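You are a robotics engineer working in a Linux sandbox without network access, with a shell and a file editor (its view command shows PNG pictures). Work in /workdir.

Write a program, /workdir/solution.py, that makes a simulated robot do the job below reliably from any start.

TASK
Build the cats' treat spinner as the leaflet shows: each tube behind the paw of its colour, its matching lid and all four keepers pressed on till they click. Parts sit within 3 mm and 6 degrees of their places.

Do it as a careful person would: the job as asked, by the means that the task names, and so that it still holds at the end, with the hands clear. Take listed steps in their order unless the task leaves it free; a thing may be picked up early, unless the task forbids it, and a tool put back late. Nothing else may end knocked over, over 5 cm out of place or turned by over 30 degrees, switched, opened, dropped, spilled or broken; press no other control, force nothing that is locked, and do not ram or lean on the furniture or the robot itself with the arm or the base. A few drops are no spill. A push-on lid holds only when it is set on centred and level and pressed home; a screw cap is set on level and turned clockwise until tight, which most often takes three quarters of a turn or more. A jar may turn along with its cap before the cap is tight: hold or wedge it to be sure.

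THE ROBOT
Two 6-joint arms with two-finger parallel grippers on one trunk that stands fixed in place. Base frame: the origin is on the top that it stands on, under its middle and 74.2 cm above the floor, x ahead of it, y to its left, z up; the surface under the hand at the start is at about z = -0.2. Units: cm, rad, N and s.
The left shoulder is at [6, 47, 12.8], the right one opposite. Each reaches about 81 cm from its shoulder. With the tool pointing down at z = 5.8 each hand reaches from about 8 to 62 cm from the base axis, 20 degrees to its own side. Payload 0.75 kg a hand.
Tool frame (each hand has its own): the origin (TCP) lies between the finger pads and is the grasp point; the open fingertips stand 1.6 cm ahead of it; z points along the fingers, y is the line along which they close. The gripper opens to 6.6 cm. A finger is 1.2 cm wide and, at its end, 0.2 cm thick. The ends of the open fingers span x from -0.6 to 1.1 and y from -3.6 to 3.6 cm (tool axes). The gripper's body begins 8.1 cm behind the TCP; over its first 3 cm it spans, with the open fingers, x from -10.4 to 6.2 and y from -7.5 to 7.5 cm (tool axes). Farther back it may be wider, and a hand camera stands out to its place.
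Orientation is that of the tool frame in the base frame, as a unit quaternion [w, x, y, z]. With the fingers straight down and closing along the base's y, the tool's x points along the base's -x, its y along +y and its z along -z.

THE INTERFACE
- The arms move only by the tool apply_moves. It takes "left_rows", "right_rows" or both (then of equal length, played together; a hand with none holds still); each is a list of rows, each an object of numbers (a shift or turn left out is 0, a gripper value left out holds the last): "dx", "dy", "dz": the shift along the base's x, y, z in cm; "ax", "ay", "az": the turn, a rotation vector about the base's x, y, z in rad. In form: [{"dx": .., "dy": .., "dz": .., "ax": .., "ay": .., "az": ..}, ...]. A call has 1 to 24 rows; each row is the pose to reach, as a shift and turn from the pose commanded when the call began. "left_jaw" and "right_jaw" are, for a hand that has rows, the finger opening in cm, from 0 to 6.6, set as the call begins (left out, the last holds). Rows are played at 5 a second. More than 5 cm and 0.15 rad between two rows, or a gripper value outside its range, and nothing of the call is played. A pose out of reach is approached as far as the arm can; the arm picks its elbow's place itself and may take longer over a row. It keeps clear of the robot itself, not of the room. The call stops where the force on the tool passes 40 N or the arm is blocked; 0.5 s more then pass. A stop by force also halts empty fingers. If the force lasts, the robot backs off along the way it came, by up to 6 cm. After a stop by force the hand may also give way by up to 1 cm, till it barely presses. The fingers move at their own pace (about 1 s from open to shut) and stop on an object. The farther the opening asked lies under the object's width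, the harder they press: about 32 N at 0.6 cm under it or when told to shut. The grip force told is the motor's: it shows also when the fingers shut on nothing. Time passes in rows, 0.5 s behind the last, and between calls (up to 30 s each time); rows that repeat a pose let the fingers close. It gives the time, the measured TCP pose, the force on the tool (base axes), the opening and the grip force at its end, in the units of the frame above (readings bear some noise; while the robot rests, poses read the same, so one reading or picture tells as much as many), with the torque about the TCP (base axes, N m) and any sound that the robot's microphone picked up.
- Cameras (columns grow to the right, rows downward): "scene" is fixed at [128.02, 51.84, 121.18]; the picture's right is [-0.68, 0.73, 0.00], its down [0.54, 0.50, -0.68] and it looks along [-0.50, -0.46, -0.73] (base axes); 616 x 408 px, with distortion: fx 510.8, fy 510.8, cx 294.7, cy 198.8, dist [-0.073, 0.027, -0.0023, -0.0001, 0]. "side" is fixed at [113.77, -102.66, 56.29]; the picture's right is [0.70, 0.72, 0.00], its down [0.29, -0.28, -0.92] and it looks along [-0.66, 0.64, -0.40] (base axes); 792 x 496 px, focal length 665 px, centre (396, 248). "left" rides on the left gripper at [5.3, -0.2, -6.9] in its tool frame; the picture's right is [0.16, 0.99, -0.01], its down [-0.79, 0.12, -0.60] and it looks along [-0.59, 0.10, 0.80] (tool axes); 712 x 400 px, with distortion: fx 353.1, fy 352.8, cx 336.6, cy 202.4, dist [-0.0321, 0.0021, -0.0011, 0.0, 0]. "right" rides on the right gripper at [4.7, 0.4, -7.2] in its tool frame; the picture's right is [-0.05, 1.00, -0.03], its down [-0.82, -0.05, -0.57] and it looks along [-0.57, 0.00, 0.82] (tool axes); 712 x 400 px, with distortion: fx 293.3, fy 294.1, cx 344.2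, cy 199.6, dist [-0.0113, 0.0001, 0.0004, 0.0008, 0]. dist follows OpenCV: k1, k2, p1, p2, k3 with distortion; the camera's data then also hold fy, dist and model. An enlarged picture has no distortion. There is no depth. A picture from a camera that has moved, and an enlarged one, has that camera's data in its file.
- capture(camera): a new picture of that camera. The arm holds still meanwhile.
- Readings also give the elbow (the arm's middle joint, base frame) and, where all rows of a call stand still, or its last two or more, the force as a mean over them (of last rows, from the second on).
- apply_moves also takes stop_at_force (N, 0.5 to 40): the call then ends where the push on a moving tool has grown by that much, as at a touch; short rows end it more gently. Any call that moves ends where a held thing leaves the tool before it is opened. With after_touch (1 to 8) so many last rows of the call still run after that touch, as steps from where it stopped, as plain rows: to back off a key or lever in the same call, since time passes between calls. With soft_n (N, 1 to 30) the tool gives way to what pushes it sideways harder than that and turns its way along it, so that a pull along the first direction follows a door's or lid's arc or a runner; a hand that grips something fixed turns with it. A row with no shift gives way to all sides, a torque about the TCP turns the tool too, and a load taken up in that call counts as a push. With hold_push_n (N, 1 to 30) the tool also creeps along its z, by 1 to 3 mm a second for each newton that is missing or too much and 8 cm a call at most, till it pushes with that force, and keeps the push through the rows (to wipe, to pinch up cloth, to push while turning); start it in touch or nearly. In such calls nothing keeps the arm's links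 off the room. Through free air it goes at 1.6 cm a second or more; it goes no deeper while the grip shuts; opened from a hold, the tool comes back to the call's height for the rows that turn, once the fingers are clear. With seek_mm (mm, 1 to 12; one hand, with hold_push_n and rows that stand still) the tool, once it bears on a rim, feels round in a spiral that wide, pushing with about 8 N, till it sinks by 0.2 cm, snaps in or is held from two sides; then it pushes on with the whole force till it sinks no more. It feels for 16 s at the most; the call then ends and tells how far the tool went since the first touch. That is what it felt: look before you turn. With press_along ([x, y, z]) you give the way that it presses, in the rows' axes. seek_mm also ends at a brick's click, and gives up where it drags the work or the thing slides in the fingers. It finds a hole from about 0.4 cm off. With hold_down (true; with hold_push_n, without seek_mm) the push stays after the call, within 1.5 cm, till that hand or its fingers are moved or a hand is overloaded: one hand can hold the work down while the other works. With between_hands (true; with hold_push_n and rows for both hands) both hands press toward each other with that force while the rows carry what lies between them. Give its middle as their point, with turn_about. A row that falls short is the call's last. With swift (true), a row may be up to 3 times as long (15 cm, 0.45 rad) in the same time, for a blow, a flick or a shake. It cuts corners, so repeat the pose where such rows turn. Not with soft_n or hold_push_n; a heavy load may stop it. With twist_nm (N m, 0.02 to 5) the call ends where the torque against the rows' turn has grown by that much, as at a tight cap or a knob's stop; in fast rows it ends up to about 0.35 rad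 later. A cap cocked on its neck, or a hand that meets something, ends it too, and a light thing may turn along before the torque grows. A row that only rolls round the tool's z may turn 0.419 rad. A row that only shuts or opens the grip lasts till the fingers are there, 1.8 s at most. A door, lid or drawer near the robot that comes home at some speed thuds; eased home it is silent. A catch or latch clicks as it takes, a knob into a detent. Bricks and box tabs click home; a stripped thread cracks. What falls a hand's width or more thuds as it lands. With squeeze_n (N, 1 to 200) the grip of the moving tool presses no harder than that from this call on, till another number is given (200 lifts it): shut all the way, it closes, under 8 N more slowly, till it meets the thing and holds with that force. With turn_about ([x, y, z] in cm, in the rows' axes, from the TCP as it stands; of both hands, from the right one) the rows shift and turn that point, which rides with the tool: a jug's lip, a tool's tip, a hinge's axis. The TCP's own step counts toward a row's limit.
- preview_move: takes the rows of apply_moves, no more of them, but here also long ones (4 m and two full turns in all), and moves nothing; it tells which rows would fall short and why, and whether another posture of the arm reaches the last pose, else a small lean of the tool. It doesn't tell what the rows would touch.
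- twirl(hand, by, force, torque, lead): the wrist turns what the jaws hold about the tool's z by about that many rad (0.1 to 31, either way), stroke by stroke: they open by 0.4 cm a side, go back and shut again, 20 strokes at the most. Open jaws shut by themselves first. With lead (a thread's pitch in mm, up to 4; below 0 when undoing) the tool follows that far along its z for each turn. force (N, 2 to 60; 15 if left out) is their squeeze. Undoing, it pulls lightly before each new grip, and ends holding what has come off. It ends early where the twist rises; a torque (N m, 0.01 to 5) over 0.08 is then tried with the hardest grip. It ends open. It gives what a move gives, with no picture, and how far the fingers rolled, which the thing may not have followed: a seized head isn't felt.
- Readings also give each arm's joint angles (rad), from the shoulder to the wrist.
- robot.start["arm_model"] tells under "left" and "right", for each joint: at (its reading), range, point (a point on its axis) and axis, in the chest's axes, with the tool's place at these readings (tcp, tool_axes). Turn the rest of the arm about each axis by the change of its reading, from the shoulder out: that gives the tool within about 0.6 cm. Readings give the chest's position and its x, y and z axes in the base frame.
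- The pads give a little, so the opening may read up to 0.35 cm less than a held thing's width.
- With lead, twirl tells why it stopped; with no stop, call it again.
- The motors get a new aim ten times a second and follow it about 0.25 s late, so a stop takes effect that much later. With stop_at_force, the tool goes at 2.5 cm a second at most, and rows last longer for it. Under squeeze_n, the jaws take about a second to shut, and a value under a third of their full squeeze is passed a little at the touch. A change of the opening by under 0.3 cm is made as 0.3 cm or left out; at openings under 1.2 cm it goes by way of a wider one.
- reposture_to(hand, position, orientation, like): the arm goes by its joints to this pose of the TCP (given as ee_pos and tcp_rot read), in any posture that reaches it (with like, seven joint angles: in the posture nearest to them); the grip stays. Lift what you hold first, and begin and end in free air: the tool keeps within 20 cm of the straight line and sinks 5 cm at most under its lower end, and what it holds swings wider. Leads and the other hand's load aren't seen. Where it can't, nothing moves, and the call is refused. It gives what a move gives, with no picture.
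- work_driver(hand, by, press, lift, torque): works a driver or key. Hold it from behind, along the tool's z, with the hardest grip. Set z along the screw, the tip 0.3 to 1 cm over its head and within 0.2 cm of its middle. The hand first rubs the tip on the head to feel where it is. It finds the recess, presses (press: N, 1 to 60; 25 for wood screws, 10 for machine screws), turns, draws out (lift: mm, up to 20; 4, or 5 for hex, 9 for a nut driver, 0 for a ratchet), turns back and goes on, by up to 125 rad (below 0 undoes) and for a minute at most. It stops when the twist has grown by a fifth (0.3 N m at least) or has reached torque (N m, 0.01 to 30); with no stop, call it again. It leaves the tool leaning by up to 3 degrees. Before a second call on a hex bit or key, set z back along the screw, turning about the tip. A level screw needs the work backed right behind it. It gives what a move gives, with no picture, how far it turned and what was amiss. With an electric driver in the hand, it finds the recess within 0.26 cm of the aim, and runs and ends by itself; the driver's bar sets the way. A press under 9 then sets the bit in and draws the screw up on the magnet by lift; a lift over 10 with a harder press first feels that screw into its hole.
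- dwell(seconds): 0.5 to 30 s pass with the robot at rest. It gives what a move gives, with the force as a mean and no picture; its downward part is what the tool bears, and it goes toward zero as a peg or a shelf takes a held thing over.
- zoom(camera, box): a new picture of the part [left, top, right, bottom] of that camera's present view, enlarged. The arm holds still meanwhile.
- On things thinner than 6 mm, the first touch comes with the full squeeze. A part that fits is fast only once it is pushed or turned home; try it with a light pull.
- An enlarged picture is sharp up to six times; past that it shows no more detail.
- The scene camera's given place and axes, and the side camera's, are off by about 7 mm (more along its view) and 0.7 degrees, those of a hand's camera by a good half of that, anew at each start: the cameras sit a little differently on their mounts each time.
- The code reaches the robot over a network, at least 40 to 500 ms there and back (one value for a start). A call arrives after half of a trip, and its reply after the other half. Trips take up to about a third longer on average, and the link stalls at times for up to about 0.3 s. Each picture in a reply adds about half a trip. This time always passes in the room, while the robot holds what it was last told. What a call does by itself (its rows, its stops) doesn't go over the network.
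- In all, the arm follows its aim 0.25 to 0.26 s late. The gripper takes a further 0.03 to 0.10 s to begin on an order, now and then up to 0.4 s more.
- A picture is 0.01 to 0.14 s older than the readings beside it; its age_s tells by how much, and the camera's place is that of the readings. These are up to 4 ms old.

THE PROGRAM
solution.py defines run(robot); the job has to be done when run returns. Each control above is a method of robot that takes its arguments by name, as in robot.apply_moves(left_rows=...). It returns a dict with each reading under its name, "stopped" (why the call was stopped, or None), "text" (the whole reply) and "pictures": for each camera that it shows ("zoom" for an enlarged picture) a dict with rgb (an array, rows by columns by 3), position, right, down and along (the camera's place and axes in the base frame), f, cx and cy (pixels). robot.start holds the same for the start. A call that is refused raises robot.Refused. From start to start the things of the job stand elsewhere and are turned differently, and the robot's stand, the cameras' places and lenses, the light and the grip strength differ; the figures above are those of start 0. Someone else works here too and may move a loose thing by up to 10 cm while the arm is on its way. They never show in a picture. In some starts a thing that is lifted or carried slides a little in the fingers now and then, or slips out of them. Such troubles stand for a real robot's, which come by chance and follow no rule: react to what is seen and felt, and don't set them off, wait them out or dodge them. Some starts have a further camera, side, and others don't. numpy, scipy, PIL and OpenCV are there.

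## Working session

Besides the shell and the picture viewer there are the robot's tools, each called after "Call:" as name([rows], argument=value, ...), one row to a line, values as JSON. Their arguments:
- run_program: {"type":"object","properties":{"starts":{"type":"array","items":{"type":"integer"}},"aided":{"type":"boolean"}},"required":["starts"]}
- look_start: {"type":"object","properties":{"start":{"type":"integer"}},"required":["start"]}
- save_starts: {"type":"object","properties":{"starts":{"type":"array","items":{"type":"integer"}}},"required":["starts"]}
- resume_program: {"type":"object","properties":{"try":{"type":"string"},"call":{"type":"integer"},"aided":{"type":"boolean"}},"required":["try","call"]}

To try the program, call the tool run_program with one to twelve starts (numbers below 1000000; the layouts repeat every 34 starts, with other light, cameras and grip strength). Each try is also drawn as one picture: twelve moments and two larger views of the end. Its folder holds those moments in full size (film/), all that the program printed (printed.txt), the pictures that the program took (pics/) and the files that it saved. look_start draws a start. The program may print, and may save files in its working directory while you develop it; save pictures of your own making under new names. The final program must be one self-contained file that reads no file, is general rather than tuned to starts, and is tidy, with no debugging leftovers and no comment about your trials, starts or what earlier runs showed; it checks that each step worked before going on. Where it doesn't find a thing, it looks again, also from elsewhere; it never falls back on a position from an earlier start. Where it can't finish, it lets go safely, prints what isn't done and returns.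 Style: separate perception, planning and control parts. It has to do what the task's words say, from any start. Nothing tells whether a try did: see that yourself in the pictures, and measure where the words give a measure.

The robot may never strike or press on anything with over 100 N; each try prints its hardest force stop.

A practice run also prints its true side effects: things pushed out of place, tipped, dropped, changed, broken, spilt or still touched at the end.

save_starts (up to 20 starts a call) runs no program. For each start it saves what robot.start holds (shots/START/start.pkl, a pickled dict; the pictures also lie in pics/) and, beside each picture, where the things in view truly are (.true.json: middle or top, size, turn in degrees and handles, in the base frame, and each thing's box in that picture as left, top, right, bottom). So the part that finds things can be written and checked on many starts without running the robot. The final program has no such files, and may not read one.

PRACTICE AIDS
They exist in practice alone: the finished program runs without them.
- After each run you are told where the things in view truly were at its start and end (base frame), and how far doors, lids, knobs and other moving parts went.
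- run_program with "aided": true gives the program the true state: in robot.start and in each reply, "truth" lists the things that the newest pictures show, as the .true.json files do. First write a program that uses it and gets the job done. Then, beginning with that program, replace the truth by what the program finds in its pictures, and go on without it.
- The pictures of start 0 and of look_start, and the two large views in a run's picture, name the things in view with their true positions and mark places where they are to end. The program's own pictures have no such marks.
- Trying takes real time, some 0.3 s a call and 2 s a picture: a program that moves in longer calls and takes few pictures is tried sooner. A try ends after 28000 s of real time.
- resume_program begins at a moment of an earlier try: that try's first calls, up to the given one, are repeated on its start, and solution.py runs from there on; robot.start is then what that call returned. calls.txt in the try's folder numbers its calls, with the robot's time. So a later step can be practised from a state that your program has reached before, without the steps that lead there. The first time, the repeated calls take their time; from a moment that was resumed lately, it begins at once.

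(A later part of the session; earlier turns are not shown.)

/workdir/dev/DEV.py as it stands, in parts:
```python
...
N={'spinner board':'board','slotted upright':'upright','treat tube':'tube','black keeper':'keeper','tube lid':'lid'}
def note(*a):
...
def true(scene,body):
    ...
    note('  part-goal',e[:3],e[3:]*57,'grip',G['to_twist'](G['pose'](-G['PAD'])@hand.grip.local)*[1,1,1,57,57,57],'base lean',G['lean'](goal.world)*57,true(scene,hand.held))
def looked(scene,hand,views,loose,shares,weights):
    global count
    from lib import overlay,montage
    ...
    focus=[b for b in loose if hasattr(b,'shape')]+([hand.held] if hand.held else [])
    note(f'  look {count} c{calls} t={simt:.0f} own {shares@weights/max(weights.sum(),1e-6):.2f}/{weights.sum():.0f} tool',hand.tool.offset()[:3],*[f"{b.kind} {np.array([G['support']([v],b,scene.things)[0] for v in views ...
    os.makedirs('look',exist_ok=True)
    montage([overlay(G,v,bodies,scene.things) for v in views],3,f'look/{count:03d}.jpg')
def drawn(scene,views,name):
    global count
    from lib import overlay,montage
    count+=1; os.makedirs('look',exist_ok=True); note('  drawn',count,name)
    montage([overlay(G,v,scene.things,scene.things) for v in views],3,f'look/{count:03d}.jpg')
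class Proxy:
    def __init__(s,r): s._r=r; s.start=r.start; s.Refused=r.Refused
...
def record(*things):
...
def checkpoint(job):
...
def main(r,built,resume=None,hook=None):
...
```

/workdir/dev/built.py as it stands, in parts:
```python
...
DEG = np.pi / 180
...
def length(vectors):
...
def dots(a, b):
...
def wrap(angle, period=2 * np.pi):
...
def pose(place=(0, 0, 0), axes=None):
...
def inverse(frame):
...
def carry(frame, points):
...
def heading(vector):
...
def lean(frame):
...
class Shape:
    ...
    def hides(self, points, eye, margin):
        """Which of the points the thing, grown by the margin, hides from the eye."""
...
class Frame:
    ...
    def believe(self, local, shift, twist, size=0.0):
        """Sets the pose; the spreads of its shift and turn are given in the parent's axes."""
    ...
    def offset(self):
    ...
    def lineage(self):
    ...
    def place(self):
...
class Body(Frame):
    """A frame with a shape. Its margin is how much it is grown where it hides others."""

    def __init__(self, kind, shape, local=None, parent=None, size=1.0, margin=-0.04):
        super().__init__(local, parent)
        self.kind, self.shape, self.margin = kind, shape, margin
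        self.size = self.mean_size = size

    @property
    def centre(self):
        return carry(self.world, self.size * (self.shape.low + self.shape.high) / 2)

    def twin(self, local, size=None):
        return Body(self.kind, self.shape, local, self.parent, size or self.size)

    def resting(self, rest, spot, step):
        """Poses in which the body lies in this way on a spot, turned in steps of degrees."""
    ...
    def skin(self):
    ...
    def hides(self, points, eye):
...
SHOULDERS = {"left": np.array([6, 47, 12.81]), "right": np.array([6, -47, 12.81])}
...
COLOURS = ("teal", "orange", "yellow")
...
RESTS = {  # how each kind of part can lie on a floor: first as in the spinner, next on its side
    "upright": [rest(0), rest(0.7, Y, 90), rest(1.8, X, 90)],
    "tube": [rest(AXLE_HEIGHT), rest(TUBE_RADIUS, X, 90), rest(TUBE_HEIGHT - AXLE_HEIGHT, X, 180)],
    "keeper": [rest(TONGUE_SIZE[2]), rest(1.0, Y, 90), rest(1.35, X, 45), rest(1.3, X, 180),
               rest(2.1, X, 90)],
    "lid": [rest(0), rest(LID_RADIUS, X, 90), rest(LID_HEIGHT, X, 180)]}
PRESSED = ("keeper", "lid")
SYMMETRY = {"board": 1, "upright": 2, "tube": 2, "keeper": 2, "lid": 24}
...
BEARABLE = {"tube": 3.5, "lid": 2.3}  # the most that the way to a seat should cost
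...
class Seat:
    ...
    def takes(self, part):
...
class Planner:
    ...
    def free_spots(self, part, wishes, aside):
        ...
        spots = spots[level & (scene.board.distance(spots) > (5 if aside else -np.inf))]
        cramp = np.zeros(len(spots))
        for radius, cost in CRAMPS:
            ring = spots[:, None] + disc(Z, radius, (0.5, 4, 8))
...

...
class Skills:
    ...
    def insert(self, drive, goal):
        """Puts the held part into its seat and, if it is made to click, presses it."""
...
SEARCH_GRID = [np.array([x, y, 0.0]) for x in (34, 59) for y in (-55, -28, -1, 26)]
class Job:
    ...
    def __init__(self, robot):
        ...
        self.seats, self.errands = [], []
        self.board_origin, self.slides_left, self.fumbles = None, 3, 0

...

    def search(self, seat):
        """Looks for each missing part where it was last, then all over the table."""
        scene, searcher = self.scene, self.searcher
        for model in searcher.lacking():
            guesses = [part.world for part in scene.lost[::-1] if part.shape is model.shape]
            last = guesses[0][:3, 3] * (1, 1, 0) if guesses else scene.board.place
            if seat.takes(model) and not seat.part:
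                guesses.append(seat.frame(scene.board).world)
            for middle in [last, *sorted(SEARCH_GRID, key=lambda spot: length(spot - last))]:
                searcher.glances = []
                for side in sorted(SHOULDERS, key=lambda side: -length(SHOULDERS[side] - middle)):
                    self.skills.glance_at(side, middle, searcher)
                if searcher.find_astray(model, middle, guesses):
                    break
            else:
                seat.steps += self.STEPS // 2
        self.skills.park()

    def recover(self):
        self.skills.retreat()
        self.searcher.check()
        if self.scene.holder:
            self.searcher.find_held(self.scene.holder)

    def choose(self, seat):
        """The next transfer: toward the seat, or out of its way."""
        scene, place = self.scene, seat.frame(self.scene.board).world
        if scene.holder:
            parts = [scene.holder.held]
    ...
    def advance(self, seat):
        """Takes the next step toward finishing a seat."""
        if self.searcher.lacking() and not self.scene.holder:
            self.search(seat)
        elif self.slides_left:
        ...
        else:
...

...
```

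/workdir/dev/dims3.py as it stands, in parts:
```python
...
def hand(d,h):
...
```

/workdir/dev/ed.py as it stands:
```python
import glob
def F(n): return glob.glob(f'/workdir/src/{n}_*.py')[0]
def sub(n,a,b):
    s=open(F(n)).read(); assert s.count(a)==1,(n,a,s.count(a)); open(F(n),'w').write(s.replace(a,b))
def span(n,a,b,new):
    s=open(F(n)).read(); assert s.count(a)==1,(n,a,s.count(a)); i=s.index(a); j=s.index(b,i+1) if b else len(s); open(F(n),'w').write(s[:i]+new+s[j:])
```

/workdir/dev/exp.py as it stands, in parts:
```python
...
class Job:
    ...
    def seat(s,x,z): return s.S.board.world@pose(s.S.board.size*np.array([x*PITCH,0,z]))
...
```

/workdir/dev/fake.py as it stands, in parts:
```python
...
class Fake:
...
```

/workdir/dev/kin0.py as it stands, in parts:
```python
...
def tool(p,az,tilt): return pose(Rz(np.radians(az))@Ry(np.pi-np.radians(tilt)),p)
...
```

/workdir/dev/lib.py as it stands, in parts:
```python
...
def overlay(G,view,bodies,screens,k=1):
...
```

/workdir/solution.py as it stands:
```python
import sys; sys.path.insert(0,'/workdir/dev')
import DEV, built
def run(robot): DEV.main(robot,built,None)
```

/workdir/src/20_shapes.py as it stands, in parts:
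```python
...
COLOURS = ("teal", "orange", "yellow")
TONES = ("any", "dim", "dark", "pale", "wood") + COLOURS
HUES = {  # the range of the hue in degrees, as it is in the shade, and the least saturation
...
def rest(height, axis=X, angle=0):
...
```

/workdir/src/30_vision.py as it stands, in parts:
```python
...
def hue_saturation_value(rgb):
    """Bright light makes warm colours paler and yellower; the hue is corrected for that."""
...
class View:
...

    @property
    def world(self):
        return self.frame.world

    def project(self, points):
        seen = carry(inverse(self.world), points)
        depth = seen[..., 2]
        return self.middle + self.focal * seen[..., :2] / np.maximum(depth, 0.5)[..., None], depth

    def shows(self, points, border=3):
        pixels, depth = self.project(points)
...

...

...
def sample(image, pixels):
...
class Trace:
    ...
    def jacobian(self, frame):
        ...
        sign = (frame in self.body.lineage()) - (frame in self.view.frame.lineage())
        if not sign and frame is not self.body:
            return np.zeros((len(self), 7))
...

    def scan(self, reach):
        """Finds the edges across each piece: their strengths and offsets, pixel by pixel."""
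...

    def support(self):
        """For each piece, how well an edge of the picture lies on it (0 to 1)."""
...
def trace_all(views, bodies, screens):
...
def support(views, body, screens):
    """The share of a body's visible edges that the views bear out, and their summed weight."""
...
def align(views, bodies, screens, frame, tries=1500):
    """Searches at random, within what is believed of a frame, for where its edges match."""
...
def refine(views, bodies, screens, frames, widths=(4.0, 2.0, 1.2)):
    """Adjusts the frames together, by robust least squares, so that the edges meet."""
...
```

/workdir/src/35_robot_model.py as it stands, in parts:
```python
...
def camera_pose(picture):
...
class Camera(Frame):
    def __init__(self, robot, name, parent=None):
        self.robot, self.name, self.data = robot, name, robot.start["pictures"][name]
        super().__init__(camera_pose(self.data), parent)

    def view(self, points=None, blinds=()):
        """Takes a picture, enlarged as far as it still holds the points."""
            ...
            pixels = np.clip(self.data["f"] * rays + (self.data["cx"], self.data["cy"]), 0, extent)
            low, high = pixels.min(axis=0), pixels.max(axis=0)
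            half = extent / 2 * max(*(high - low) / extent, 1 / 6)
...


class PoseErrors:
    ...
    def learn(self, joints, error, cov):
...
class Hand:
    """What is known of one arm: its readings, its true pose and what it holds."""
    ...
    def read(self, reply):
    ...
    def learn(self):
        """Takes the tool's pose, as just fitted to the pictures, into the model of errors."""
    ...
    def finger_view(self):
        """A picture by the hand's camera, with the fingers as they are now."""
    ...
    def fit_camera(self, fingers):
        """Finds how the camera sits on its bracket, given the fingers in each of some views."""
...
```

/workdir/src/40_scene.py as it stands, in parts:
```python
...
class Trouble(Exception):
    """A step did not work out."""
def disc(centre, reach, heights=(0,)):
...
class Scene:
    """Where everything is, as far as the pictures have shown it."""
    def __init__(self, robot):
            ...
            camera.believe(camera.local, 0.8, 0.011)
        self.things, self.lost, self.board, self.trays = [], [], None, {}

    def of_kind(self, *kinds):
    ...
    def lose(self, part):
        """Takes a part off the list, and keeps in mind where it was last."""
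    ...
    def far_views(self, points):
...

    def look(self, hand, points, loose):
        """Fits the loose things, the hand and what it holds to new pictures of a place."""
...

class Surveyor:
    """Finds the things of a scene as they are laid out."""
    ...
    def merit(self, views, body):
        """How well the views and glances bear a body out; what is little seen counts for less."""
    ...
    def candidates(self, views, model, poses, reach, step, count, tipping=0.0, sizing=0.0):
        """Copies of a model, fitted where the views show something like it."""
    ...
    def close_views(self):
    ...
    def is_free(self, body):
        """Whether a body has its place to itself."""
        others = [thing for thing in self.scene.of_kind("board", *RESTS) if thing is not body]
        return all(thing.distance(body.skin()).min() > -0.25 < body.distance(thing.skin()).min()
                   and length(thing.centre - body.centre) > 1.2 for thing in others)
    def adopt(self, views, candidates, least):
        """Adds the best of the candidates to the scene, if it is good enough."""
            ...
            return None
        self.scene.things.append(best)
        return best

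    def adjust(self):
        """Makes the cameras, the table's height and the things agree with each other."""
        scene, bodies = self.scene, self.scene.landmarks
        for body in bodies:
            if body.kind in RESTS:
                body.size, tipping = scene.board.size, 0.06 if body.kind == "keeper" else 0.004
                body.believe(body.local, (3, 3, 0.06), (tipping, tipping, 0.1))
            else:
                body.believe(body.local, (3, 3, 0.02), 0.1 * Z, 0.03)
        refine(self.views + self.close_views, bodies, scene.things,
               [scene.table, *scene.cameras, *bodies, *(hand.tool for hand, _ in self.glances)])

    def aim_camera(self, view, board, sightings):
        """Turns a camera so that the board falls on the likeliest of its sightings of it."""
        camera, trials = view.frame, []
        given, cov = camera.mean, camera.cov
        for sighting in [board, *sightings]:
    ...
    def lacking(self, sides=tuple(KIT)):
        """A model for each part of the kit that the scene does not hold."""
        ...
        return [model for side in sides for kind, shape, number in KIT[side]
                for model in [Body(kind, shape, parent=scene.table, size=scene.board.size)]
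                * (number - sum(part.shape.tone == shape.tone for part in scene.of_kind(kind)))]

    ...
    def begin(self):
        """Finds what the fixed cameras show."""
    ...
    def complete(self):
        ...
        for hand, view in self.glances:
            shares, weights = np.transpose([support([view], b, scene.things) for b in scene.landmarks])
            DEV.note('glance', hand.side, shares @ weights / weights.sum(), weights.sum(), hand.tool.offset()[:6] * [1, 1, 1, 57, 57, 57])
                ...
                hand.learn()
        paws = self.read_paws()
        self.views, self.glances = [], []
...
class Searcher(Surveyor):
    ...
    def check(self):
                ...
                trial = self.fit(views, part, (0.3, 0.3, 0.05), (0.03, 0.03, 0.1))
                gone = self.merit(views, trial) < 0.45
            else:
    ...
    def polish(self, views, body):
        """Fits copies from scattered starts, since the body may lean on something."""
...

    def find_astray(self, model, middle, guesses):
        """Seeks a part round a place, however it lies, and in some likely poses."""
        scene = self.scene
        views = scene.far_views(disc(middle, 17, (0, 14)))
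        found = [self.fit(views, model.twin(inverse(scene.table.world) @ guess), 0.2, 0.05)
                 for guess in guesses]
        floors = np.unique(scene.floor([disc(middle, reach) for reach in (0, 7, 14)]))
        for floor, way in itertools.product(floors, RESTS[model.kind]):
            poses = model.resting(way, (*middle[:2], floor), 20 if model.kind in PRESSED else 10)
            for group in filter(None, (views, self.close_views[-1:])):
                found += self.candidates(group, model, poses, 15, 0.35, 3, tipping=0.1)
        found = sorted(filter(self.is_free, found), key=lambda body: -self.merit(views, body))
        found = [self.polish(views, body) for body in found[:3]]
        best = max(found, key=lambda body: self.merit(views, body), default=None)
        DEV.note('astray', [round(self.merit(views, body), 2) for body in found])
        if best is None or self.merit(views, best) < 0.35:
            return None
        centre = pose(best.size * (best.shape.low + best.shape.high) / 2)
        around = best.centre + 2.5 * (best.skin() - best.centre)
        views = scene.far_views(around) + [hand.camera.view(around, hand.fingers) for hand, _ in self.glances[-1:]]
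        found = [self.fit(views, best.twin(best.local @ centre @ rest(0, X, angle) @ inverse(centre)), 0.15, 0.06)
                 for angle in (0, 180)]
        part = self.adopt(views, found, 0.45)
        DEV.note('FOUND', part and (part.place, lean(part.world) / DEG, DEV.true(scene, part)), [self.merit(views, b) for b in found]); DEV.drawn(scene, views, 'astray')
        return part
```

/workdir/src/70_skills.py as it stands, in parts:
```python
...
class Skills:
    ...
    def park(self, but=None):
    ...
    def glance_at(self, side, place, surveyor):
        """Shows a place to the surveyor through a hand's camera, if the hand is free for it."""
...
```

```bash
cd /workdir/dev; python3 - <<'E'
from ed import *
span(40,'    def look(self','class Surveyor:','''    def respin(self, views, tube):
        """Only its small pins show how a tube is turned, so every turn is tried."""
        start, belief, trials = tube.local, tube.cov, []
        for angle in range(0, 180, 30):
            tube.believe(start @ rest(0, Z, wrap(angle, 180)), 0, 0)
            tube.cov[5, 5] = 0.03
            align(views, [tube], self.things, tube, 200)
            refine(views, [tube], self.things, [tube], (2.0,))
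            trials.append((support(views, tube, self.things)[0] + 0.02 * (not angle), tube.local))
        tube.local = tube.mean = max(trials, key=lambda trial: trial[0])[1]
        tube.cov = belief

    def agreement(self, views):
        """How well some views bear out all the landmarks that they should show."""
        shares, weights = np.transpose([support(views, body, self.things) for body in self.landmarks])
        return (shares @ weights + 4) / (weights.sum() + 10)

    def look(self, hand, points, loose):
        """Fits the loose things, the hand and what it holds to new pictures of a place."""
        far, close = self.far_views(points), [hand.camera.view(blinds=self.limbs)]
        DEV.record(self, hand, far, close, loose)
        marks, held = self.landmarks, [hand.held] if hand.held else []
        frames = [*loose, hand.grip, hand.tool, *self.cameras]
        needed = [body for body in loose + held if body.kind != "tray"]

        def fit():
            for frame in loose:
                align(far, [b for b in marks if frame in b.lineage()], self.things, frame, 600)
            align(close, marks, self.things, hand.tool)
            align(far + close, held, self.things, hand.grip, 1000)
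            refine(far + close, marks + held, self.things, frames, (5.0, 2.5))
            for body in needed:
                if body.kind == "tube" and body.parent is not self.board:
                    self.respin(far + close, body)
            refine(far + close, marks + held, self.things, frames, (1.2,))
            return np.array([support(far + close, body, self.things)[0] for body in needed]
                            + [1.4 * self.agreement(close)])

        shares = fit()
        if np.any(shares < 0.72):
            narrow = [(frame, frame.local, frame.fitted_cov) for frame in frames + held]
            for frame in [*loose, hand.grip, hand.tool]:
                frame.local, frame.cov = frame.mean, 12 * frame.cov
            wide = fit()
            if wide.sum() > shares.sum() + 0.1:
                DEV.note('  WIDE', shares, wide)
                shares = wide
            else:
                for frame, *kept in narrow:
                    frame.local, frame.fitted_cov = kept
        DEV.looked(self, hand, far + close, loose, shares[-1] / 1.4)
        for body, share in zip(needed, shares):
            if share < 0.33 and self.board not in body.lineage()[1:]:
                if body in self.loose_parts:
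                    self.lose(body)
                raise Trouble(f"the {body.kind} is not seen where it should be")
        if shares[-1] > 0.62:
            hand.learn()


''')
sub(40,'''        others = [thing for thing in self.scene.of_kind("board", *RESTS) if thing is not body]
''','''        others = [thing for thing in self.scene.things if thing is not body and thing.kind != "tray"]
''')
span(40,'''        self.scene.things.append(best)
''','    def adjust(','''        self.scene.things.append(best)
        if best.shape.tone in WARM:
            self.sort_colours(views, best)
        return best

    def sort_colours(self, views, part):
        """Of two loose parts of a kind that have warm colours, the yellower is the yellow one."""
        colours = [sample(trace.view.rgb, (trace.pixels - 3 * trace.normal)[None])[0]
                   for trace in trace_all(views, [part], self.scene.things)]
        if colours:
            self.scene.hues[part] = np.median(hue_saturation_value(np.vstack(colours))[0])
        pair = [other for other in self.scene.loose_parts
                if other.kind == part.kind and other in self.scene.hues]
        shapes = sorted((other.shape for other in pair), key=lambda shape: WARM.index(shape.tone))
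        for other, shape in zip(sorted(pair, key=self.scene.hues.get), shapes):
            DEV.note('hue', other.kind, other.shape.tone, shape.tone, self.scene.hues[other])
            other.shape = shape

''')
sub(40,'''self.trays = [], [], None, {}
''','''self.trays, self.hues = [], [], None, {}, {}
''')
sub(20,'TONES = (','WARM = COLOURS[1:]\nTONES = (')
span(40,'''            shares, weights = np.transpose([support([view], b''','''        paws = self.read''','''            DEV.note('glance', hand.side, scene.agreement([view]), hand.tool.offset()[:6] * [1, 1, 1, 57, 57, 57])
            if scene.agreement([view]) > 0.45:
                hand.learn()
''')
sub(40,"gone = self.merit(views, trial) < 0.45","gone = self.merit(views, trial) < 0.38")
span(40,'    def find_astray(',None,'''    def find_astray(self, model, middle, guesses):
        """Seeks a part round a place, however it lies; gives a merit, the part and its views."""
        scene = self.scene
        views = scene.far_views(disc(middle, 17, (0, 14)))
        found = [self.fit(views, model.twin(inverse(scene.table.world) @ guess), 0.3, 0.08)
                 for guess in guesses]
        floors = np.unique(scene.floor([disc(middle, reach) for reach in (0, 7, 14)]))
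        for floor, way in itertools.product(floors, RESTS[model.kind]):
            poses = model.resting(way, (*middle[:2], floor), 20 if model.kind in PRESSED else 10)
            for group in filter(None, (views, self.close_views[-1:])):
                found += self.candidates(group, model, poses, 15, 0.35, 3, tipping=0.1)
        found = sorted(filter(self.is_free, found), key=lambda body: -self.merit(views, body))
        found = [self.polish(views, body) for body in found[:3]]
        best = max(found, key=lambda body: self.merit(views, body), default=None)
        DEV.note('astray', np.array([self.merit(views, body) for body in found]))
        if best is None or self.merit(views, best) < 0.33:
            return 0.0, None, views
        centre = pose(best.size * (best.shape.low + best.shape.high) / 2)
        around = best.centre + 2.5 * (best.skin() - best.centre)
        views = scene.far_views(around) + [hand.camera.view(around, hand.fingers) for hand, _ in self.glances[-1:]]
        found = [self.fit(views, best.twin(best.local @ centre @ rest(0, X, angle) @ inverse(centre)), 0.15, 0.06)
                 for angle in (0, 180)]
        best = max(found, key=lambda body: self.merit(views, body))
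        DEV.note('FOUND', best.kind, best.place, lean(best.world) / DEG, np.array([self.merit(views, b) for b in found]), DEV.true(scene, best)); DEV.drawn(scene, views, 'astray', [best])
        return self.merit(views, best), best, views
''')
span(80,'    def search(','    def recover(','''    def search(self, seat):
        """Looks for each missing part where it was last, then all over the table."""
        scene, searcher = self.scene, self.searcher
        for model in searcher.lacking():
            guesses = [part.world for part in scene.lost[::-1] if part.shape is model.shape]
            last = guesses[0][:3, 3] * (1, 1, 0) if guesses else scene.board.place
            if seat.takes(model) and not seat.part and seat not in self.errands:
                guesses += [seat.frame(scene.board).world @ rest(height) for height in range(4)]
            best = (0.0, None, [])
            for middle in [last, *sorted(SEARCH_GRID, key=lambda spot: length(spot - last))]:
                searcher.glances = []
                for side in sorted(SHOULDERS, key=lambda side: -length(SHOULDERS[side] - middle)):
                    self.skills.glance_at(side, middle, searcher)
                best = max(best, searcher.find_astray(model, middle, guesses), key=lambda find: find[0])
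                if best[0] > 0.55:
                    break
            searcher.glances = []
            if best[0] > 0.38:
                searcher.adopt(best[2], [best[1]], 0)
        self.unfound = len(searcher.lacking())
        if not self.has_part_for(seat):
            seat.steps += self.STEPS // 2
        self.skills.park()

    def has_part_for(self, seat):
        return seat.part or any(map(seat.takes, self.scene.loose_parts))

''')
sub(80,'''        if self.searcher.lacking() and not self.scene.holder:
''','''        missing = len(self.searcher.lacking()) > self.unfound or not self.has_part_for(seat)
        if missing and not self.scene.holder:
''')
sub(80,"self.slides_left, self.fumbles = None, 3, 0","self.slides_left, self.fumbles, self.unfound = None, 3, 0, 0")
sub(50,'''        cramp = np.zeros(len(spots))
''','''        cramp = 0.015 * length(spots - scene.board.place)
        for camera in scene.cameras:
            hidden = [thing.hides(spots + 1.2 * Z, camera.place) for thing in obstacles]
            cramp += 0.4 * (np.any(hidden, axis=0) | ~camera.covers(spots))
''')
span(35,'    def view(self','            low, high = pixels','''    def pixels(self, points):
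        seen = carry(inverse(self.world), points)
        rays = seen[:, :2] / np.maximum(seen[:, 2:], 1)
        rays *= 1 + self.data.get("dist", [0])[0] * np.minimum(dots(rays, rays), 0.6)[:, None]
        return self.data["f"] * rays + (self.data["cx"], self.data["cy"])

    def covers(self, points):
        return np.all(np.abs(self.pixels(points) - self.extent / 2) < self.extent / 2 - 15, axis=1)

    def view(self, points=None, blinds=()):
        """Takes a picture, enlarged as far as it still holds the points."""
        extent = self.extent
        box = np.r_[0, 0, extent]
        if points is not None:
            pixels = np.clip(self.pixels(points), 0, extent)
''')
sub(35,'''        super().__init__(camera_pose(self.data), parent)
''','''        self.extent = np.array(self.data["rgb"].shape[1::-1], float)
        super().__init__(camera_pose(self.data), parent)
''')
s=open('DEV.py').read()
s=s.replace("loose,shares,weights):","loose,own):").replace("{shares@weights/max(weights.sum(),1e-6):.2f}/{weights.sum():.0f}","{own:.2f}").replace("def drawn(scene,views,name):","def drawn(scene,views,name,more=[]):").replace("overlay(G,v,scene.things,scene.things)","overlay(G,v,scene.things+more,scene.things+more)")
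open('DEV.py','w').write(s)
s=open('sum').read()
s=s.replace("        elif w[0] in('Trouble:','Not',","        elif w[0]=='Not': out.append('-'+w[4][0])\n        elif w[0]=='camera' and float(max(re.findall(r'\\.\\d+',l.split(']')[0])))<.8: out.append(l)\n        elif w[0] in('Trouble:',")
open('sum','w').write(s)
E
python3 build.py dev; ./x <<'E'
from fake import Fake
DEV.quiet=True; out=[]
for n in range(34):
    R=Fake(n,True)
    for side in SHOULDERS:
        h=Hand(R,side); v,fs=h.finger_view(); m=h.camera.mean; h.fit_camera({v:fs}); out.append(np.mean([support([v],f,[])[0] for f in fs]))
print(np.sort(out)[:14])
E
cat > t_parts.py <<'E'
from off import *; from fake import Fake
for n in map(int,sys.argv[1:]):
    R=Fake(n,n<34 and n not in (3,7)); DEV.quiet=True; S=Scene(R); V=Surveyor(S); t0=time.time(); V.begin(); out=[]
    tb=[t for t in R.truth if t['name']=='spinner board'][0]; k=tb['size'][0]/27/S.board.size
    for p in S.of_kind(*RESTS):
        c=[t for t in R.truth if DEV.N.get(t['name'])==p.kind]; e=[length((p.centre-S.board.centre)*k+tb['centre']-t['centre']) for t in c]; i=int(np.argmin(e))
        yaw=abs(wrap(heading(p.world[:,0])/DEG-c[i]['yaw'],360/SYMMETRY[p.kind])); m=V.merit(V.views,p)
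        if e[i]>1 or yaw>10 or m<.42 or p.kind in BEARABLE and COLOURS[i]!=p.shape.tone: out.append(f'{p.shape.tone[0]}{p.kind[0]} e{e[i]:.1f} y{yaw:.0f} m{m:.2f}'+('COL' if p.kind in BEARABLE and COLOURS[i]!=p.shape.tone else ''))
    print(n,f'{k:.3f}',[m.shape.tone+m.kind for m in V.lacking()] or '',*out,'|',*[int(h) for h in S.hues.values()],flush=True)
E
python3 t_parts.py $(seq 0 16) > /tmp/a.txt 2>&1 & python3 t_parts.py $(seq 17 33) > /tmp/b.txt 2>&1; wait; cat /tmp/a.txt /tmp/b.txt
```

```text
[0.85 0.86 0.87 0.89 0.9  0.91 0.91 0.92 0.92 0.92 0.93 0.93 0.93 0.93]
0 0.983  tt e0.2 y1 m0.38 ot e0.2 y1 m0.37 yt e0.2 y3 m0.40 | 19 36 19 40
1 0.964 ['tealtube', 'orangetube', 'yellowtube'] wu e2.1 y0 m0.37 | 23 41
2 0.973  dk e0.3 y6 m0.38 | 18 41 22 47
3 0.991  | 25 46 22 48
4 0.984 ['tealtube', 'teallid'] wu e2.1 y20 m0.43 yt e0.1 y2 m0.37 | 19 34 21 38
5 0.975 ['tealtube'] ot e0.2 y0 m0.39 | 21 37 19 39
6 0.969 ['orangetube'] wu e0.6 y0 m0.35 wu e2.4 y62 m0.39 yt e0.2 y0 m0.41 | 36 17 38
7 0.995  | 26 43 26 46
8 0.979 ['tealtube'] wu e0.4 y0 m0.42 wu e1.5 y2 m0.41 wu e1.3 y0 m0.40 yt e0.4 y4 m0.39 | 23 37 22 38
9 0.990 ['tealtube'] | 23 39 25 44
10 0.959  | 24 40 24 44
11 0.959 ['tealtube'] wu e2.1 y9 m0.38 ot e0.6 y1 m0.39 yt e0.5 y1 m0.31 | 23 42 21 44
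12 0.997 ['darkkeeper', 'darkkeeper', 'tealtube', 'orangetube', 'yellowtube', 'teallid', 'orangelid', 'yellowlid'] wu e0.7 y44 m0.34 wu e1.9 y2 m0.38 wu e1.9 y2 m0.36 wu e2.1 y13 m0.34 dk e0.8 y5 m0.39 dk e1.3 y3 m0.37 |
13 0.976 ['tealtube', 'orangetube'] yt e0.3 y0 m0.38 | 37 22 43
14 0.978  tt e0.2 y9 m0.41 ot e0.1 y1 m0.41 yt e0.2 y11 m0.41 | 20 37 16 38
15 0.979 ['darkkeeper', 'darkkeeper', 'darkkeeper', 'darkkeeper', 'tealtube', 'teallid'] wu e0.2 y2 m0.39 ot e0.4 y2 m0.37 yt e0.4 y0 m0.36 | 23 37 23 39
16 0.971  tt e0.1 y1 m0.37 | 20 37 17 39
17 0.985 ['darkkeeper', 'darkkeeper', 'darkkeeper', 'tealtube'] dk e0.5 y0 m0.30 ot e0.1 y1 m0.37 yt e0.5 y2 m0.36 | 17 33 20 37
18 0.971  wu e0.1 y0 m0.40 yt e0.2 y1 m0.41 | 22 37 17 39
19 0.967 ['tealtube'] ot e0.6 y0 m0.40 yt e0.5 y8 m0.37 | 20 39 22 43
20 0.989 ['tealtube'] wu e0.7 y60 m0.39 yt e0.2 y5 m0.38 | 18 33 18 37
21 0.973 ['tealtube', 'orangetube', 'teallid'] yt e0.1 y5 m0.33 ol e0.2 y2 m0.41 | 40 23 41
22 0.960 ['tealtube', 'orangetube', 'yellowtube', 'teallid', 'orangelid'] yl e0.3 y5 m0.40 | 37
23 0.964 ['tealtube', 'orangetube', 'yellowtube'] wu e3.6 y10 m0.36 ol e0.2 y0 m0.42 | 24 42
24 0.996 ['tealtube', 'yellowtube'] ot e0.4 y3 m0.36 | 20 21 37
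25 0.968 ['tealtube'] ot e0.1 y2 m0.41 | 19 36 18 37
26 0.977 ['tealtube'] wu e0.2 y3 m0.35 wu e0.2 y1 m0.38 wu e0.3 y2 m0.33 ot e0.4 y0 m0.36 yt e0.4 y31 m0.38 | 16 35 22 41
27 0.993 ['tealtube'] ot e0.1 y1 m0.42 yt e0.1 y0 m0.41 | 21 39 23 39
28 1.000 ['woodupright', 'darkkeeper', 'darkkeeper', 'darkkeeper', 'darkkeeper', 'tealtube', 'orangetube'] wu e0.3 y4 m0.31 yt e0.5 y2 m0.38 tl e0.2 y1 m0.38 | 32 19 36
29 0.979  wu e0.2 y0 m0.41 tt e0.3 y0 m0.38 | 19 37 19 40
30 0.980 ['tealtube', 'orangetube'] wu e0.3 y5 m0.37 wu e2.6 y3 m0.39 yt e0.4 y0 m0.36 | 43 20 42
31 0.980 ['tealtube', 'yellowtube', 'teallid'] wu e0.2 y1 m0.37 wu e1.9 y28 m0.39 wu e0.2 y1 m0.38 wu e0.1 y3 m0.41 ot e0.2 y8 m0.38 | 18 23 36
32 0.991  tt e0.1 y1 m0.33 yt e0.2 y23 m0.39 | 20 35 21 37
33 0.984  wu e2.8 y37 m0.45 | 26 44 26 45
```

```bash
cd /workdir/dev; python3 - <<'E'
from ed import *
sub(10,'''    """A frame with a shape. Its margin is how much it is grown where it hides others."""

    def __init__(self, kind, shape, local=None, parent=None, size=1.0, margin=-0.04):
        super().__init__(local, parent)
''','''    """A frame with a shape.

    Its margin is how much it is grown where it hides others. Its gauge, if it has one, is
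    the body whose size it shares.
    """

    def __init__(self, kind, shape, local=None, parent=None, size=1.0, margin=-0.04, gauge=None):
        self.gauge = gauge
        super().__init__(local, parent)
''')
sub(10,'''    @property
    def centre(self):''','''    @property
    def size(self):
        return (self.gauge or self).own_size

    @size.setter
    def size(self, size):
        self.own_size = size

    @property
    def centre(self):''')
sub(10,'''    def twin(self, local, size=None):
        return Body(self.kind, self.shape, local, self.parent, size or self.size)''','''    def twin(self, local):
        return Body(self.kind, self.shape, local, self.parent, self.size, gauge=self.gauge)''')
span(30,'''        if not sign and frame is not self.body:''','''    def scan(''','''        sized = frame is (self.body.gauge or self.body)
        if not sign and not sized:
            return np.zeros((len(self), 7))
        axes = frame.world[:3, :3]
        return np.c_[sign * self.slope @ axes,
                     sign * np.cross(self.points - frame.place, self.slope) @ axes,
                     sized * dots(self.points - self.body.place, self.slope)]

''')
sub(40,"parent=scene.table, size=scene.board.size)]\n                *","parent=scene.table, gauge=scene.board)]\n                *")
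E
python3 build.py dev; python3 t_parts.py 3 7 35 1 10 11 > /tmp/a.txt 2>&1 & python3 t_parts.py 107 1015 2022 22 23 19 > /tmp/b.txt 2>&1; wait; cat /tmp/a.txt /tmp/b.txt
```

```text
3 1.004  | 25 46 22 48
7 1.003  | 26 43 26 46
35 0.998  yl e18.4 y5 m0.48 | 19 36 21 39
1 1.009 ['tealtube', 'yellowtube'] wu e2.1 y0 m0.37 ot e0.4 y1 m0.39 | 22 24 41
10 1.002  | 24 40 23 44
11 0.998  wu e2.1 y1 m0.39 tt e0.1 y1 m0.37 ot e0.5 y0 m0.38 yt e0.5 y0 m0.33 | 24 43 21 44
107 1.007  | 17 38 11 37
1015 0.999  wu e1.1 y35 m0.57 | 16 34 21 38
2022 0.999  | 23 42 22 43
22 1.020 ['tealtube', 'orangetube', 'yellowtube', 'teallid'] ol e0.4 y6 m0.30 yl e0.3 y5 m0.41 | 19 37
23 1.013 ['tealtube', 'orangetube'] wu e3.4 y11 m0.35 yt e0.2 y4 m0.36 ol e0.1 y0 m0.41 | 35 23 42
19 1.011  tt e0.4 y10 m0.36 ot e0.5 y0 m0.40 yt e0.4 y7 m0.34 | 20 37 22 43
```

```bash
cd /workdir/dev; cat hook.py | head -20; cat > hook.py <<'E'
import DEV
from built import *
def survey(robot):
    job=Job(robot); job.survey(); DEV.checkpoint(job)
    for p in job.scene.of_kind(*RESTS): DEV.note('part',p.kind,DEV.true(job.scene,p))
E
cat > ../solution.py <<'E'
import sys; sys.path.insert(0,'/workdir/dev')
import DEV, built, hook
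def run(robot): DEV.main(robot,built,None,hook.survey)
E
```

```text
from built import *
import DEV
def corner(job):
    S,K=job.scene,job.skills; seat=job.next_seat(); T=job.choose(seat); d=K.drives[T.side]; h=d.hand; part=h.held
    goal=Frame(inverse(S.board.world)@T.goal,S.board); depth=part.size*DEPTHS['upright']
    K.carry_to(d,goal)
    rel=lambda: to_twist(inverse(goal.world)@part.world)*[1,1,1,57,57,57]
    for err in ((0,0),(.12,.12),(-.12,.12),(.12,-.12),(-.12,-.12),(0,.15),(0,-.15),(0,0)):
        DEV.quiet=True; K.hover(d,goal,depth+.4,.1); DEV.quiet=False
        hold=inverse(h.tool.world)@part.world
        way=np.sign(carry(inverse(goal.world),2*goal.place-SHOULDERS[d.side]))*(1,1,0)
        tip=turn(np.cross(Z,way*(5,2,0)*DEG)); e=np.r_[err,0]; out=[]
        K.bring(d,goal.world@pose(e-.25*way+(depth+.4)*Z,tip),.7); out.append(rel()[:3])
        for p,a in ((e-.25*way+(depth-.5)*Z,tip),(e+.3*way+(depth-.6)*Z,tip),(e+.2*way+(depth-1)*Z,None)):
            K.bring(d,goal.world@pose(p,a),.2); out.append(rel()[:3])
        b=S.board.world; g=h.grip.local
        DEV.quiet=True; K.watch_goal(h,goal); DEV.quiet=False
        print('X',err,way,*out,'seen',rel(),'board',difference(b,S.board.world)[:2],'grip',difference(g,h.grip.local)[3:]*57)
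        K.bring(d,goal.world@pose((depth+.6)*Z),.5)
```

Call:
run_program(starts=[12,15,22,28,32,1020], aided=true)

```text
start 12: the program ran to its end; ended at 66 s after 44 calls; force stops 0; side effects: none; picture: runs/025_start12/film.png
truly, at the start (base frame, cm): spinner board middle [52.4, -0.6, 0.5], turned 91.0 degrees; slotted upright middle [49.2, -43.5, 6.1], turned -82.0 degrees; slotted upright middle [49.9, -32.7, 6.1], turned -78.0 degrees; slotted upright middle [47.7, -28.9, 6.1], turned 101.0 degrees; slotted upright middle [46.8, -22.7, 6.1], turned -82.0 degrees; treat tube middle [46.5, 29.8, 4.6], turned -50.0 degrees; treat tube middle [43.3, 41.1, 4.6], turned 170.0 degrees; treat tube middle [44.0, 19.8, 4.6], turned 94.0 degrees; black keeper middle [60.6, -39.9, 1.2], turned 98.0 degrees; black keeper middle [59.8, -33.6, 1.2], turned 98.0 degrees; black keeper middle [60.0, -25.8, 1.2], turned -43.0 degrees; black keeper middle [58.0, -21.1, 1.2], turned 98.0 degrees; tube lid middle [59.8, 19.2, 0.3], turned -138.0 degrees; tube lid middle [59.5, 38.1, 0.3], turned -155.0 degrees; tube lid middle [59.9, 28.8, 0.3], turned -44.0 degrees; treat spinner leaflet middle [23.0, -11.2, 11.6], turned 94.0 degrees
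truly, at the end (base frame, cm): spinner board middle [52.4, -0.6, 0.5], turned 91.0 degrees; slotted upright middle [49.2, -43.5, 6.1], turned -82.0 degrees; slotted upright middle [49.9, -32.7, 6.1], turned -78.0 degrees; slotted upright middle [47.7, -28.9, 6.1], turned 101.0 degrees; slotted upright middle [46.8, -22.7, 6.1], turned -82.0 degrees; treat tube middle [46.5, 29.8, 4.6], turned -50.0 degrees; treat tube middle [43.3, 41.1, 4.6], turned 170.0 degrees; treat tube middle [44.0, 19.8, 4.6], turned 94.0 degrees; black keeper middle [60.6, -39.9, 1.2], turned 98.0 degrees; black keeper middle [59.8, -33.6, 1.2], turned 98.0 degrees; black keeper middle [60.0, -25.8, 1.2], turned -43.0 degrees; black keeper middle [58.0, -21.1, 1.2], turned 98.0 degrees; tube lid middle [59.8, 19.2, 0.3], turned -138.0 degrees; tube lid middle [59.5, 38.1, 0.3], turned -155.0 degrees; tube lid middle [59.9, 28.8, 0.3], turned -44.0 degrees; green shorts middle [33.0, -62.1, 2.8], its own corners (two of the hem, then the upper outer ends) [[29.3, -67.1, -0.3], [40.1, -64.6, -0.3], [42.0, -66.8, 2.2], [29.2, -71.4, 0.0]], the middle of its top edge [41.6, -62.5, 4.1], 19% lying open

start 15: the program ran to its end; ended at 70 s after 43 calls; force stops 0; side effects: none; picture: runs/025_start15/film.png
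truly, at the start (base frame, cm): spinner board middle [49.1, -12.6, 1.4], turned 0.0 degrees; slotted upright middle [38.8, -52.7, 7.5], turned -106.0 degrees; slotted upright middle [40.7, -46.1, 7.5], turned -106.0 degrees; slotted upright middle [42.5, -39.5, 7.5], turned -106.0 degrees; slotted upright middle [43.9, -30.2, 7.5], turned -95.0 degrees; treat tube middle [46.1, 13.2, 5.8], turned -8.0 degrees; treat tube middle [50.2, 21.8, 5.8], turned -36.0 degrees; treat tube middle [52.1, 29.7, 5.8], turned -37.0 degrees; black keeper middle [50.7, -56.1, 2.2], turned 74.0 degrees; black keeper middle [52.5, -47.4, 2.1], turned -107.0 degrees; black keeper middle [55.6, -41.0, 2.1], turned -119.0 degrees; black keeper middle [56.3, -36.2, 2.2], turned 74.0 degrees; tube lid middle [56.7, 14.0, 1.2], turned 146.0 degrees; tube lid middle [60.5, 19.3, 1.2], turned -144.0 degrees; tube lid middle [62.7, 30.4, 1.2], turned 175.0 degrees; treat spinner leaflet middle [22.1, -16.2, 12.2], turned 87.0 degrees
truly, at the end (base frame, cm): spinner board middle [49.1, -12.6, 1.4], turned 0.0 degrees; slotted upright middle [38.8, -52.7, 7.5], turned -106.0 degrees; slotted upright middle [40.7, -46.1, 7.5], turned -106.0 degrees; slotted upright middle [42.5, -39.5, 7.5], turned -106.0 degrees; slotted upright middle [43.9, -30.2, 7.5], turned -95.0 degrees; treat tube middle [46.1, 13.2, 5.8], turned -8.0 degrees; treat tube middle [50.2, 21.8, 5.8], turned -36.0 degrees; treat tube middle [52.1, 29.7, 5.8], turned -37.0 degrees; black keeper middle [50.7, -56.1, 2.2], turned 74.0 degrees; black keeper middle [52.5, -47.4, 2.1], turned -107.0 degrees; black keeper middle [55.6, -41.0, 2.1], turned -119.0 degrees; black keeper middle [56.3, -36.2, 2.2], turned 74.0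 degrees; tube lid middle [56.7, 14.0, 1.2], turned 146.0 degrees; tube lid middle [60.5, 19.3, 1.2], turned -144.0 degrees; tube lid middle [62.7, 30.4, 1.2], turned 175.0 degrees; green shorts middle [22.4, -72.2, 3.6], its own corners (two of the hem, then the upper outer ends) [[18.1, -76.7, 0.5], [29.2, -75.6, 0.5], [30.7, -78.0, 2.9], [17.4, -80.9, 0.8]], the middle of its top edge [30.9, -73.7, 4.9], 19% lying open

start 22: the program ran to its end; ended at 74 s after 43 calls; force stops 0; side effects: none; picture: runs/025_start22/film.png
truly, at the start (base frame, cm): spinner board middle [52.1, -17.7, 0.6], turned 93.0 degrees; slotted upright middle [43.2, -57.9, 6.2], turned -89.0 degrees; slotted upright middle [43.1, -51.6, 6.2], turned -89.0 degrees; slotted upright middle [42.9, -45.3, 6.2], turned -88.0 degrees; slotted upright middle [42.7, -39.0, 6.2], turned -89.0 degrees; treat tube middle [51.1, 25.9, 4.8], turned 155.0 degrees; treat tube middle [50.3, 19.1, 4.8], turned 131.0 degrees; treat tube middle [45.6, 11.4, 4.8], turned 144.0 degrees; black keeper middle [54.6, -57.7, 1.3], turned 91.0 degrees; black keeper middle [54.4, -51.3, 1.3], turned 91.0 degrees; black keeper middle [54.3, -45.0, 1.3], turned 91.0 degrees; black keeper middle [54.1, -38.7, 1.3], turned -89.0 degrees; tube lid middle [60.5, 18.3, 0.5], turned -29.0 degrees; tube lid middle [59.4, 25.3, 0.5], turned -174.0 degrees; tube lid middle [58.5, 5.5, 0.5], turned 20.0 degrees; treat spinner leaflet middle [18.3, -16.3, 12.4], turned 77.0 degrees
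truly, at the end (base frame, cm): spinner board middle [52.1, -17.7, 0.6], turned 93.0 degrees; slotted upright middle [43.2, -57.9, 6.2], turned -89.0 degrees; slotted upright middle [43.1, -51.6, 6.2], turned -89.0 degrees; slotted upright middle [42.9, -45.3, 6.2], turned -88.0 degrees; slotted upright middle [42.7, -39.0, 6.2], turned -89.0 degrees; treat tube middle [51.1, 25.9, 4.8], turned 155.0 degrees; treat tube middle [50.3, 19.1, 4.8], turned 131.0 degrees; treat tube middle [45.6, 11.4, 4.8], turned 144.0 degrees; black keeper middle [54.6, -57.7, 1.3], turned 91.0 degrees; black keeper middle [54.4, -51.3, 1.3], turned 91.0 degrees; black keeper middle [54.3, -45.0, 1.3], turned 91.0 degrees; black keeper middle [54.1, -38.7, 1.3], turned -89.0 degrees; tube lid middle [60.5, 18.3, 0.5], turned -29.0 degrees; tube lid middle [59.4, 25.3, 0.5], turned -174.0 degrees; tube lid middle [58.5, 5.5, 0.5], turned 20.0 degrees; green shorts middle [22.5, -75.3, 2.9], its own corners (two of the hem, then the upper outer ends) [[18.2, -79.8, -0.2], [29.3, -78.7, -0.2], [30.8, -81.1, 2.3], [17.7, -84.0, 0.1]], the middle of its top edge [31.0, -76.7, 4.2], 19% lying open

start 28: the program ran to its end; ended at 56 s after 45 calls; force stops 0; side effects: none; picture: runs/025_start28/film.png
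truly, at the start (base frame, cm): spinner board middle [49.0, -9.3, 0.4], turned 89.0 degrees; slotted upright middle [43.7, -52.1, 6.5], turned -91.0 degrees; slotted upright middle [43.9, -45.3, 6.5], turned -91.0 degrees; slotted upright middle [44.0, -38.5, 6.5], turned -91.0 degrees; slotted upright middle [43.6, -28.9, 6.5], turned -81.0 degrees; treat tube middle [46.0, 13.4, 4.8], turned -10.0 degrees; treat tube middle [47.5, 22.7, 4.8], turned 0.0 degrees; treat tube middle [48.3, 30.1, 4.8], turned 118.0 degrees; black keeper middle [54.5, -54.7, 1.1], turned -68.0 degrees; black keeper middle [56.2, -45.5, 1.2], turned 89.0 degrees; black keeper middle [58.1, -38.7, 1.1], turned 5.0 degrees; black keeper middle [56.5, -31.9, 1.2], turned 89.0 degrees; tube lid middle [59.7, 29.6, 0.2], turned 89.0 degrees; tube lid middle [58.1, 19.5, 0.2], turned 128.0 degrees; tube lid middle [56.8, 13.5, 0.2], turned -136.0 degrees; treat spinner leaflet middle [18.8, -1.4, 11.6], turned 87.0 degrees
truly, at the end (base frame, cm): spinner board middle [49.0, -9.3, 0.4], turned 89.0 degrees; slotted upright middle [43.7, -52.1, 6.5], turned -91.0 degrees; slotted upright middle [43.9, -45.3, 6.5], turned -91.0 degrees; slotted upright middle [44.0, -38.5, 6.5], turned -91.0 degrees; slotted upright middle [43.6, -28.9, 6.5], turned -81.0 degrees; treat tube middle [46.0, 13.4, 4.8], turned -10.0 degrees; treat tube middle [47.5, 22.7, 4.8], turned 0.0 degrees; treat tube middle [48.3, 30.1, 4.8], turned 118.0 degrees; black keeper middle [54.5, -54.7, 1.1], turned -68.0 degrees; black keeper middle [56.2, -45.5, 1.2], turned 89.0 degrees; black keeper middle [58.1, -38.7, 1.1], turned 5.0 degrees; black keeper middle [56.5, -31.9, 1.2], turned 89.0 degrees; tube lid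 middle [59.7, 29.6, 0.2], turned 89.0 degrees; tube lid middle [58.1, 19.5, 0.2], turned 128.0 degrees; tube lid middle [56.8, 13.5, 0.2], turned -136.0 degrees; green shorts middle [26.8, -70.9, 2.6], its own corners (two of the hem, then the upper outer ends) [[22.8, -75.8, -0.5], [33.8, -73.9, -0.5], [35.4, -76.2, 2.0], [22.5, -80.0, -0.1]], the middle of its top edge [35.3, -71.9, 3.9], 19% lying open

start 32: the program ran to its end; ended at 73 s after 44 calls; force stops 0; side effects: none; picture: runs/025_start32/film.png
truly, at the start (base frame, cm): spinner board middle [47.8, -14.6, 0.5], turned -23.0 degrees; slotted upright middle [46.6, -56.0, 6.3], turned -82.0 degrees; slotted upright middle [45.8, -49.6, 6.3], turned -83.0 degrees; slotted upright middle [45.0, -43.2, 6.3], turned -82.0 degrees; slotted upright middle [44.1, -36.8, 6.3], turned -82.0 degrees; treat tube middle [44.0, 14.4, 4.7], turned -75.0 degrees; treat tube middle [38.4, 5.0, 4.7], turned 12.0 degrees; treat tube middle [39.7, 22.2, 4.7], turned -10.0 degrees; black keeper middle [58.2, -54.5, 1.3], turned 98.0 degrees; black keeper middle [56.5, -50.7, 1.2], turned 88.0 degrees; black keeper middle [56.5, -41.7, 1.3], turned 113.0 degrees; black keeper middle [55.6, -35.3, 1.3], turned 98.0 degrees; tube lid middle [52.6, 25.9, 0.4], turned -115.0 degrees; tube lid middle [54.1, 13.2, 0.4], turned 56.0 degrees; tube lid middle [51.7, 7.4, 0.4], turned -104.0 degrees; treat spinner tray middle [46.2, 15.3, 0.0], turned 95.0 degrees
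truly, at the end (base frame, cm): spinner board middle [47.8, -14.6, 0.5], turned -23.0 degrees; slotted upright middle [46.6, -56.0, 6.3], turned -82.0 degrees; slotted upright middle [45.8, -49.6, 6.3], turned -83.0 degrees; slotted upright middle [45.0, -43.2, 6.3], turned -82.0 degrees; slotted upright middle [44.1, -36.8, 6.3], turned -82.0 degrees; treat tube middle [44.0, 14.4, 4.7], turned -75.0 degrees; treat tube middle [38.4, 5.0, 4.7], turned 12.0 degrees; treat tube middle [39.7, 22.2, 4.7], turned -10.0 degrees; black keeper middle [58.2, -54.5, 1.3], turned 98.0 degrees; black keeper middle [56.5, -50.7, 1.2], turned 88.0 degrees; black keeper middle [56.5, -41.7, 1.3], turned 113.0 degrees; black keeper middle [55.6, -35.3, 1.3], turned 98.0 degrees; tube lid middle [52.6, 25.9, 0.4], turned -115.0 degrees; tube lid middle [54.1, 13.2, 0.4], turned 56.0 degrees; tube lid middle [51.7, 7.4, 0.4], turned -104.0 degrees; green shorts middle [30.6, -77.2, 2.9], its own corners (two of the hem, then the upper outer ends) [[27.1, -82.4, -0.3], [37.9, -79.3, -0.3], [39.8, -81.5, 2.2], [27.3, -86.6, 0.0]], the middle of its top edge [39.2, -77.2, 4.1], 19% lying open

start 1020: the program ran to its end; ended at 59 s after 43 calls; force stops 0; side effects: none; picture: runs/025_start1020/film.png
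truly, at the start (base frame, cm): spinner board middle [50.0, -9.1, 1.0], turned 90.0 degrees; slotted upright middle [53.3, -47.0, 6.4], turned -83.0 degrees; slotted upright middle [51.1, -38.6, 6.4], turned -85.0 degrees; slotted upright middle [51.9, -35.0, 6.4], turned -83.0 degrees; slotted upright middle [51.1, -28.9, 6.4], turned -83.0 degrees; treat tube middle [52.8, 24.2, 5.0], turned -78.0 degrees; treat tube middle [48.6, 15.5, 5.0], turned 90.0 degrees; treat tube middle [48.6, 30.9, 5.0], turned 7.0 degrees; black keeper middle [64.2, -45.7, 1.7], turned 97.0 degrees; black keeper middle [63.4, -39.7, 1.7], turned 97.0 degrees; black keeper middle [60.1, -35.1, 1.6], turned -160.0 degrees; black keeper middle [62.0, -27.6, 1.7], turned -71.0 degrees; tube lid middle [60.8, 24.6, 0.9], turned 50.0 degrees; tube lid middle [60.6, 17.3, 0.9], turned -59.0 degrees; tube lid middle [58.7, 36.3, 0.9], turned -157.0 degrees; green shorts middle [33.7, -70.2, 3.4], its own corners (two of the hem, then the upper outer ends) [[29.9, -75.2, 0.3], [40.8, -72.8, 0.3], [42.6, -75.0, 2.7], [29.8, -79.5, 0.7]], the middle of its top edge [42.3, -70.7, 4.7], 20% lying open
truly, at the end (base frame, cm): spinner board middle [50.0, -9.1, 1.0], turned 90.0 degrees; slotted upright middle [53.3, -47.0, 6.4], turned -83.0 degrees; slotted upright middle [51.1, -38.6, 6.4], turned -85.0 degrees; slotted upright middle [51.9, -35.0, 6.4], turned -83.0 degrees; slotted upright middle [51.1, -28.9, 6.4], turned -83.0 degrees; treat tube middle [52.8, 24.2, 5.0], turned -78.0 degrees; treat tube middle [48.6, 15.5, 5.0], turned 90.0 degrees; treat tube middle [48.6, 30.9, 5.0], turned 7.0 degrees; black keeper middle [64.2, -45.7, 1.7], turned 97.0 degrees; black keeper middle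 [63.4, -39.7, 1.7], turned 97.0 degrees; black keeper middle [60.1, -35.1, 1.6], turned -160.0 degrees; black keeper middle [62.0, -27.6, 1.7], turned -71.0 degrees; tube lid middle [60.8, 24.6, 0.9], turned 50.0 degrees; tube lid middle [60.6, 17.3, 0.9], turned -59.0 degrees; tube lid middle [58.7, 36.3, 0.9], turned -157.0 degrees; green shorts middle [33.7, -70.2, 3.4], its own corners (two of the hem, then the upper outer ends) [[29.9, -75.2, 0.3], [40.8, -72.8, 0.3], [42.6, -75.0, 2.7], [29.8, -79.5, 0.7]], the middle of its top edge [42.3, -70.7, 4.7], 20% lying open
```

```bash
cd /workdir; dev/sum; grep -h "^glance" runs/025*/log.txt | awk '{printf "%s %s; ", substr($2,1,1),$3} NR%4==0{print ""}'
```

```text
025_start1020 s=.95 END calls 43 real 73 cpu 22
025_start12 s=.98 ['lid'] END calls 44 real 73 cpu 22
025_start15 s=1.07 END calls 43 real 79 cpu 22
025_start22 s=.99 END calls 43 real 82 cpu 23
025_start28 
   [c0 l0] WEED tube [45.72 13.67 6.82] .34 128.25
   s=1.07 END calls 45 real 71 cpu 23
025_start32 s=1.0 END calls 44 real 80 cpu 22
l 0.7; l 0.69; r 0.71; r 0.71; 
l 0.81; l 0.74; r 0.77; r 0.69; 
l 0.7; l 0.67; r 0.75; r 0.74; 
l 0.71; l 0.72; r 0.7; r 0.73; 
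l 0.59; l 0.6; r 0.74; r 0.79; 
l 0.43; l 0.41; r 0.79; r 0.77; 
```

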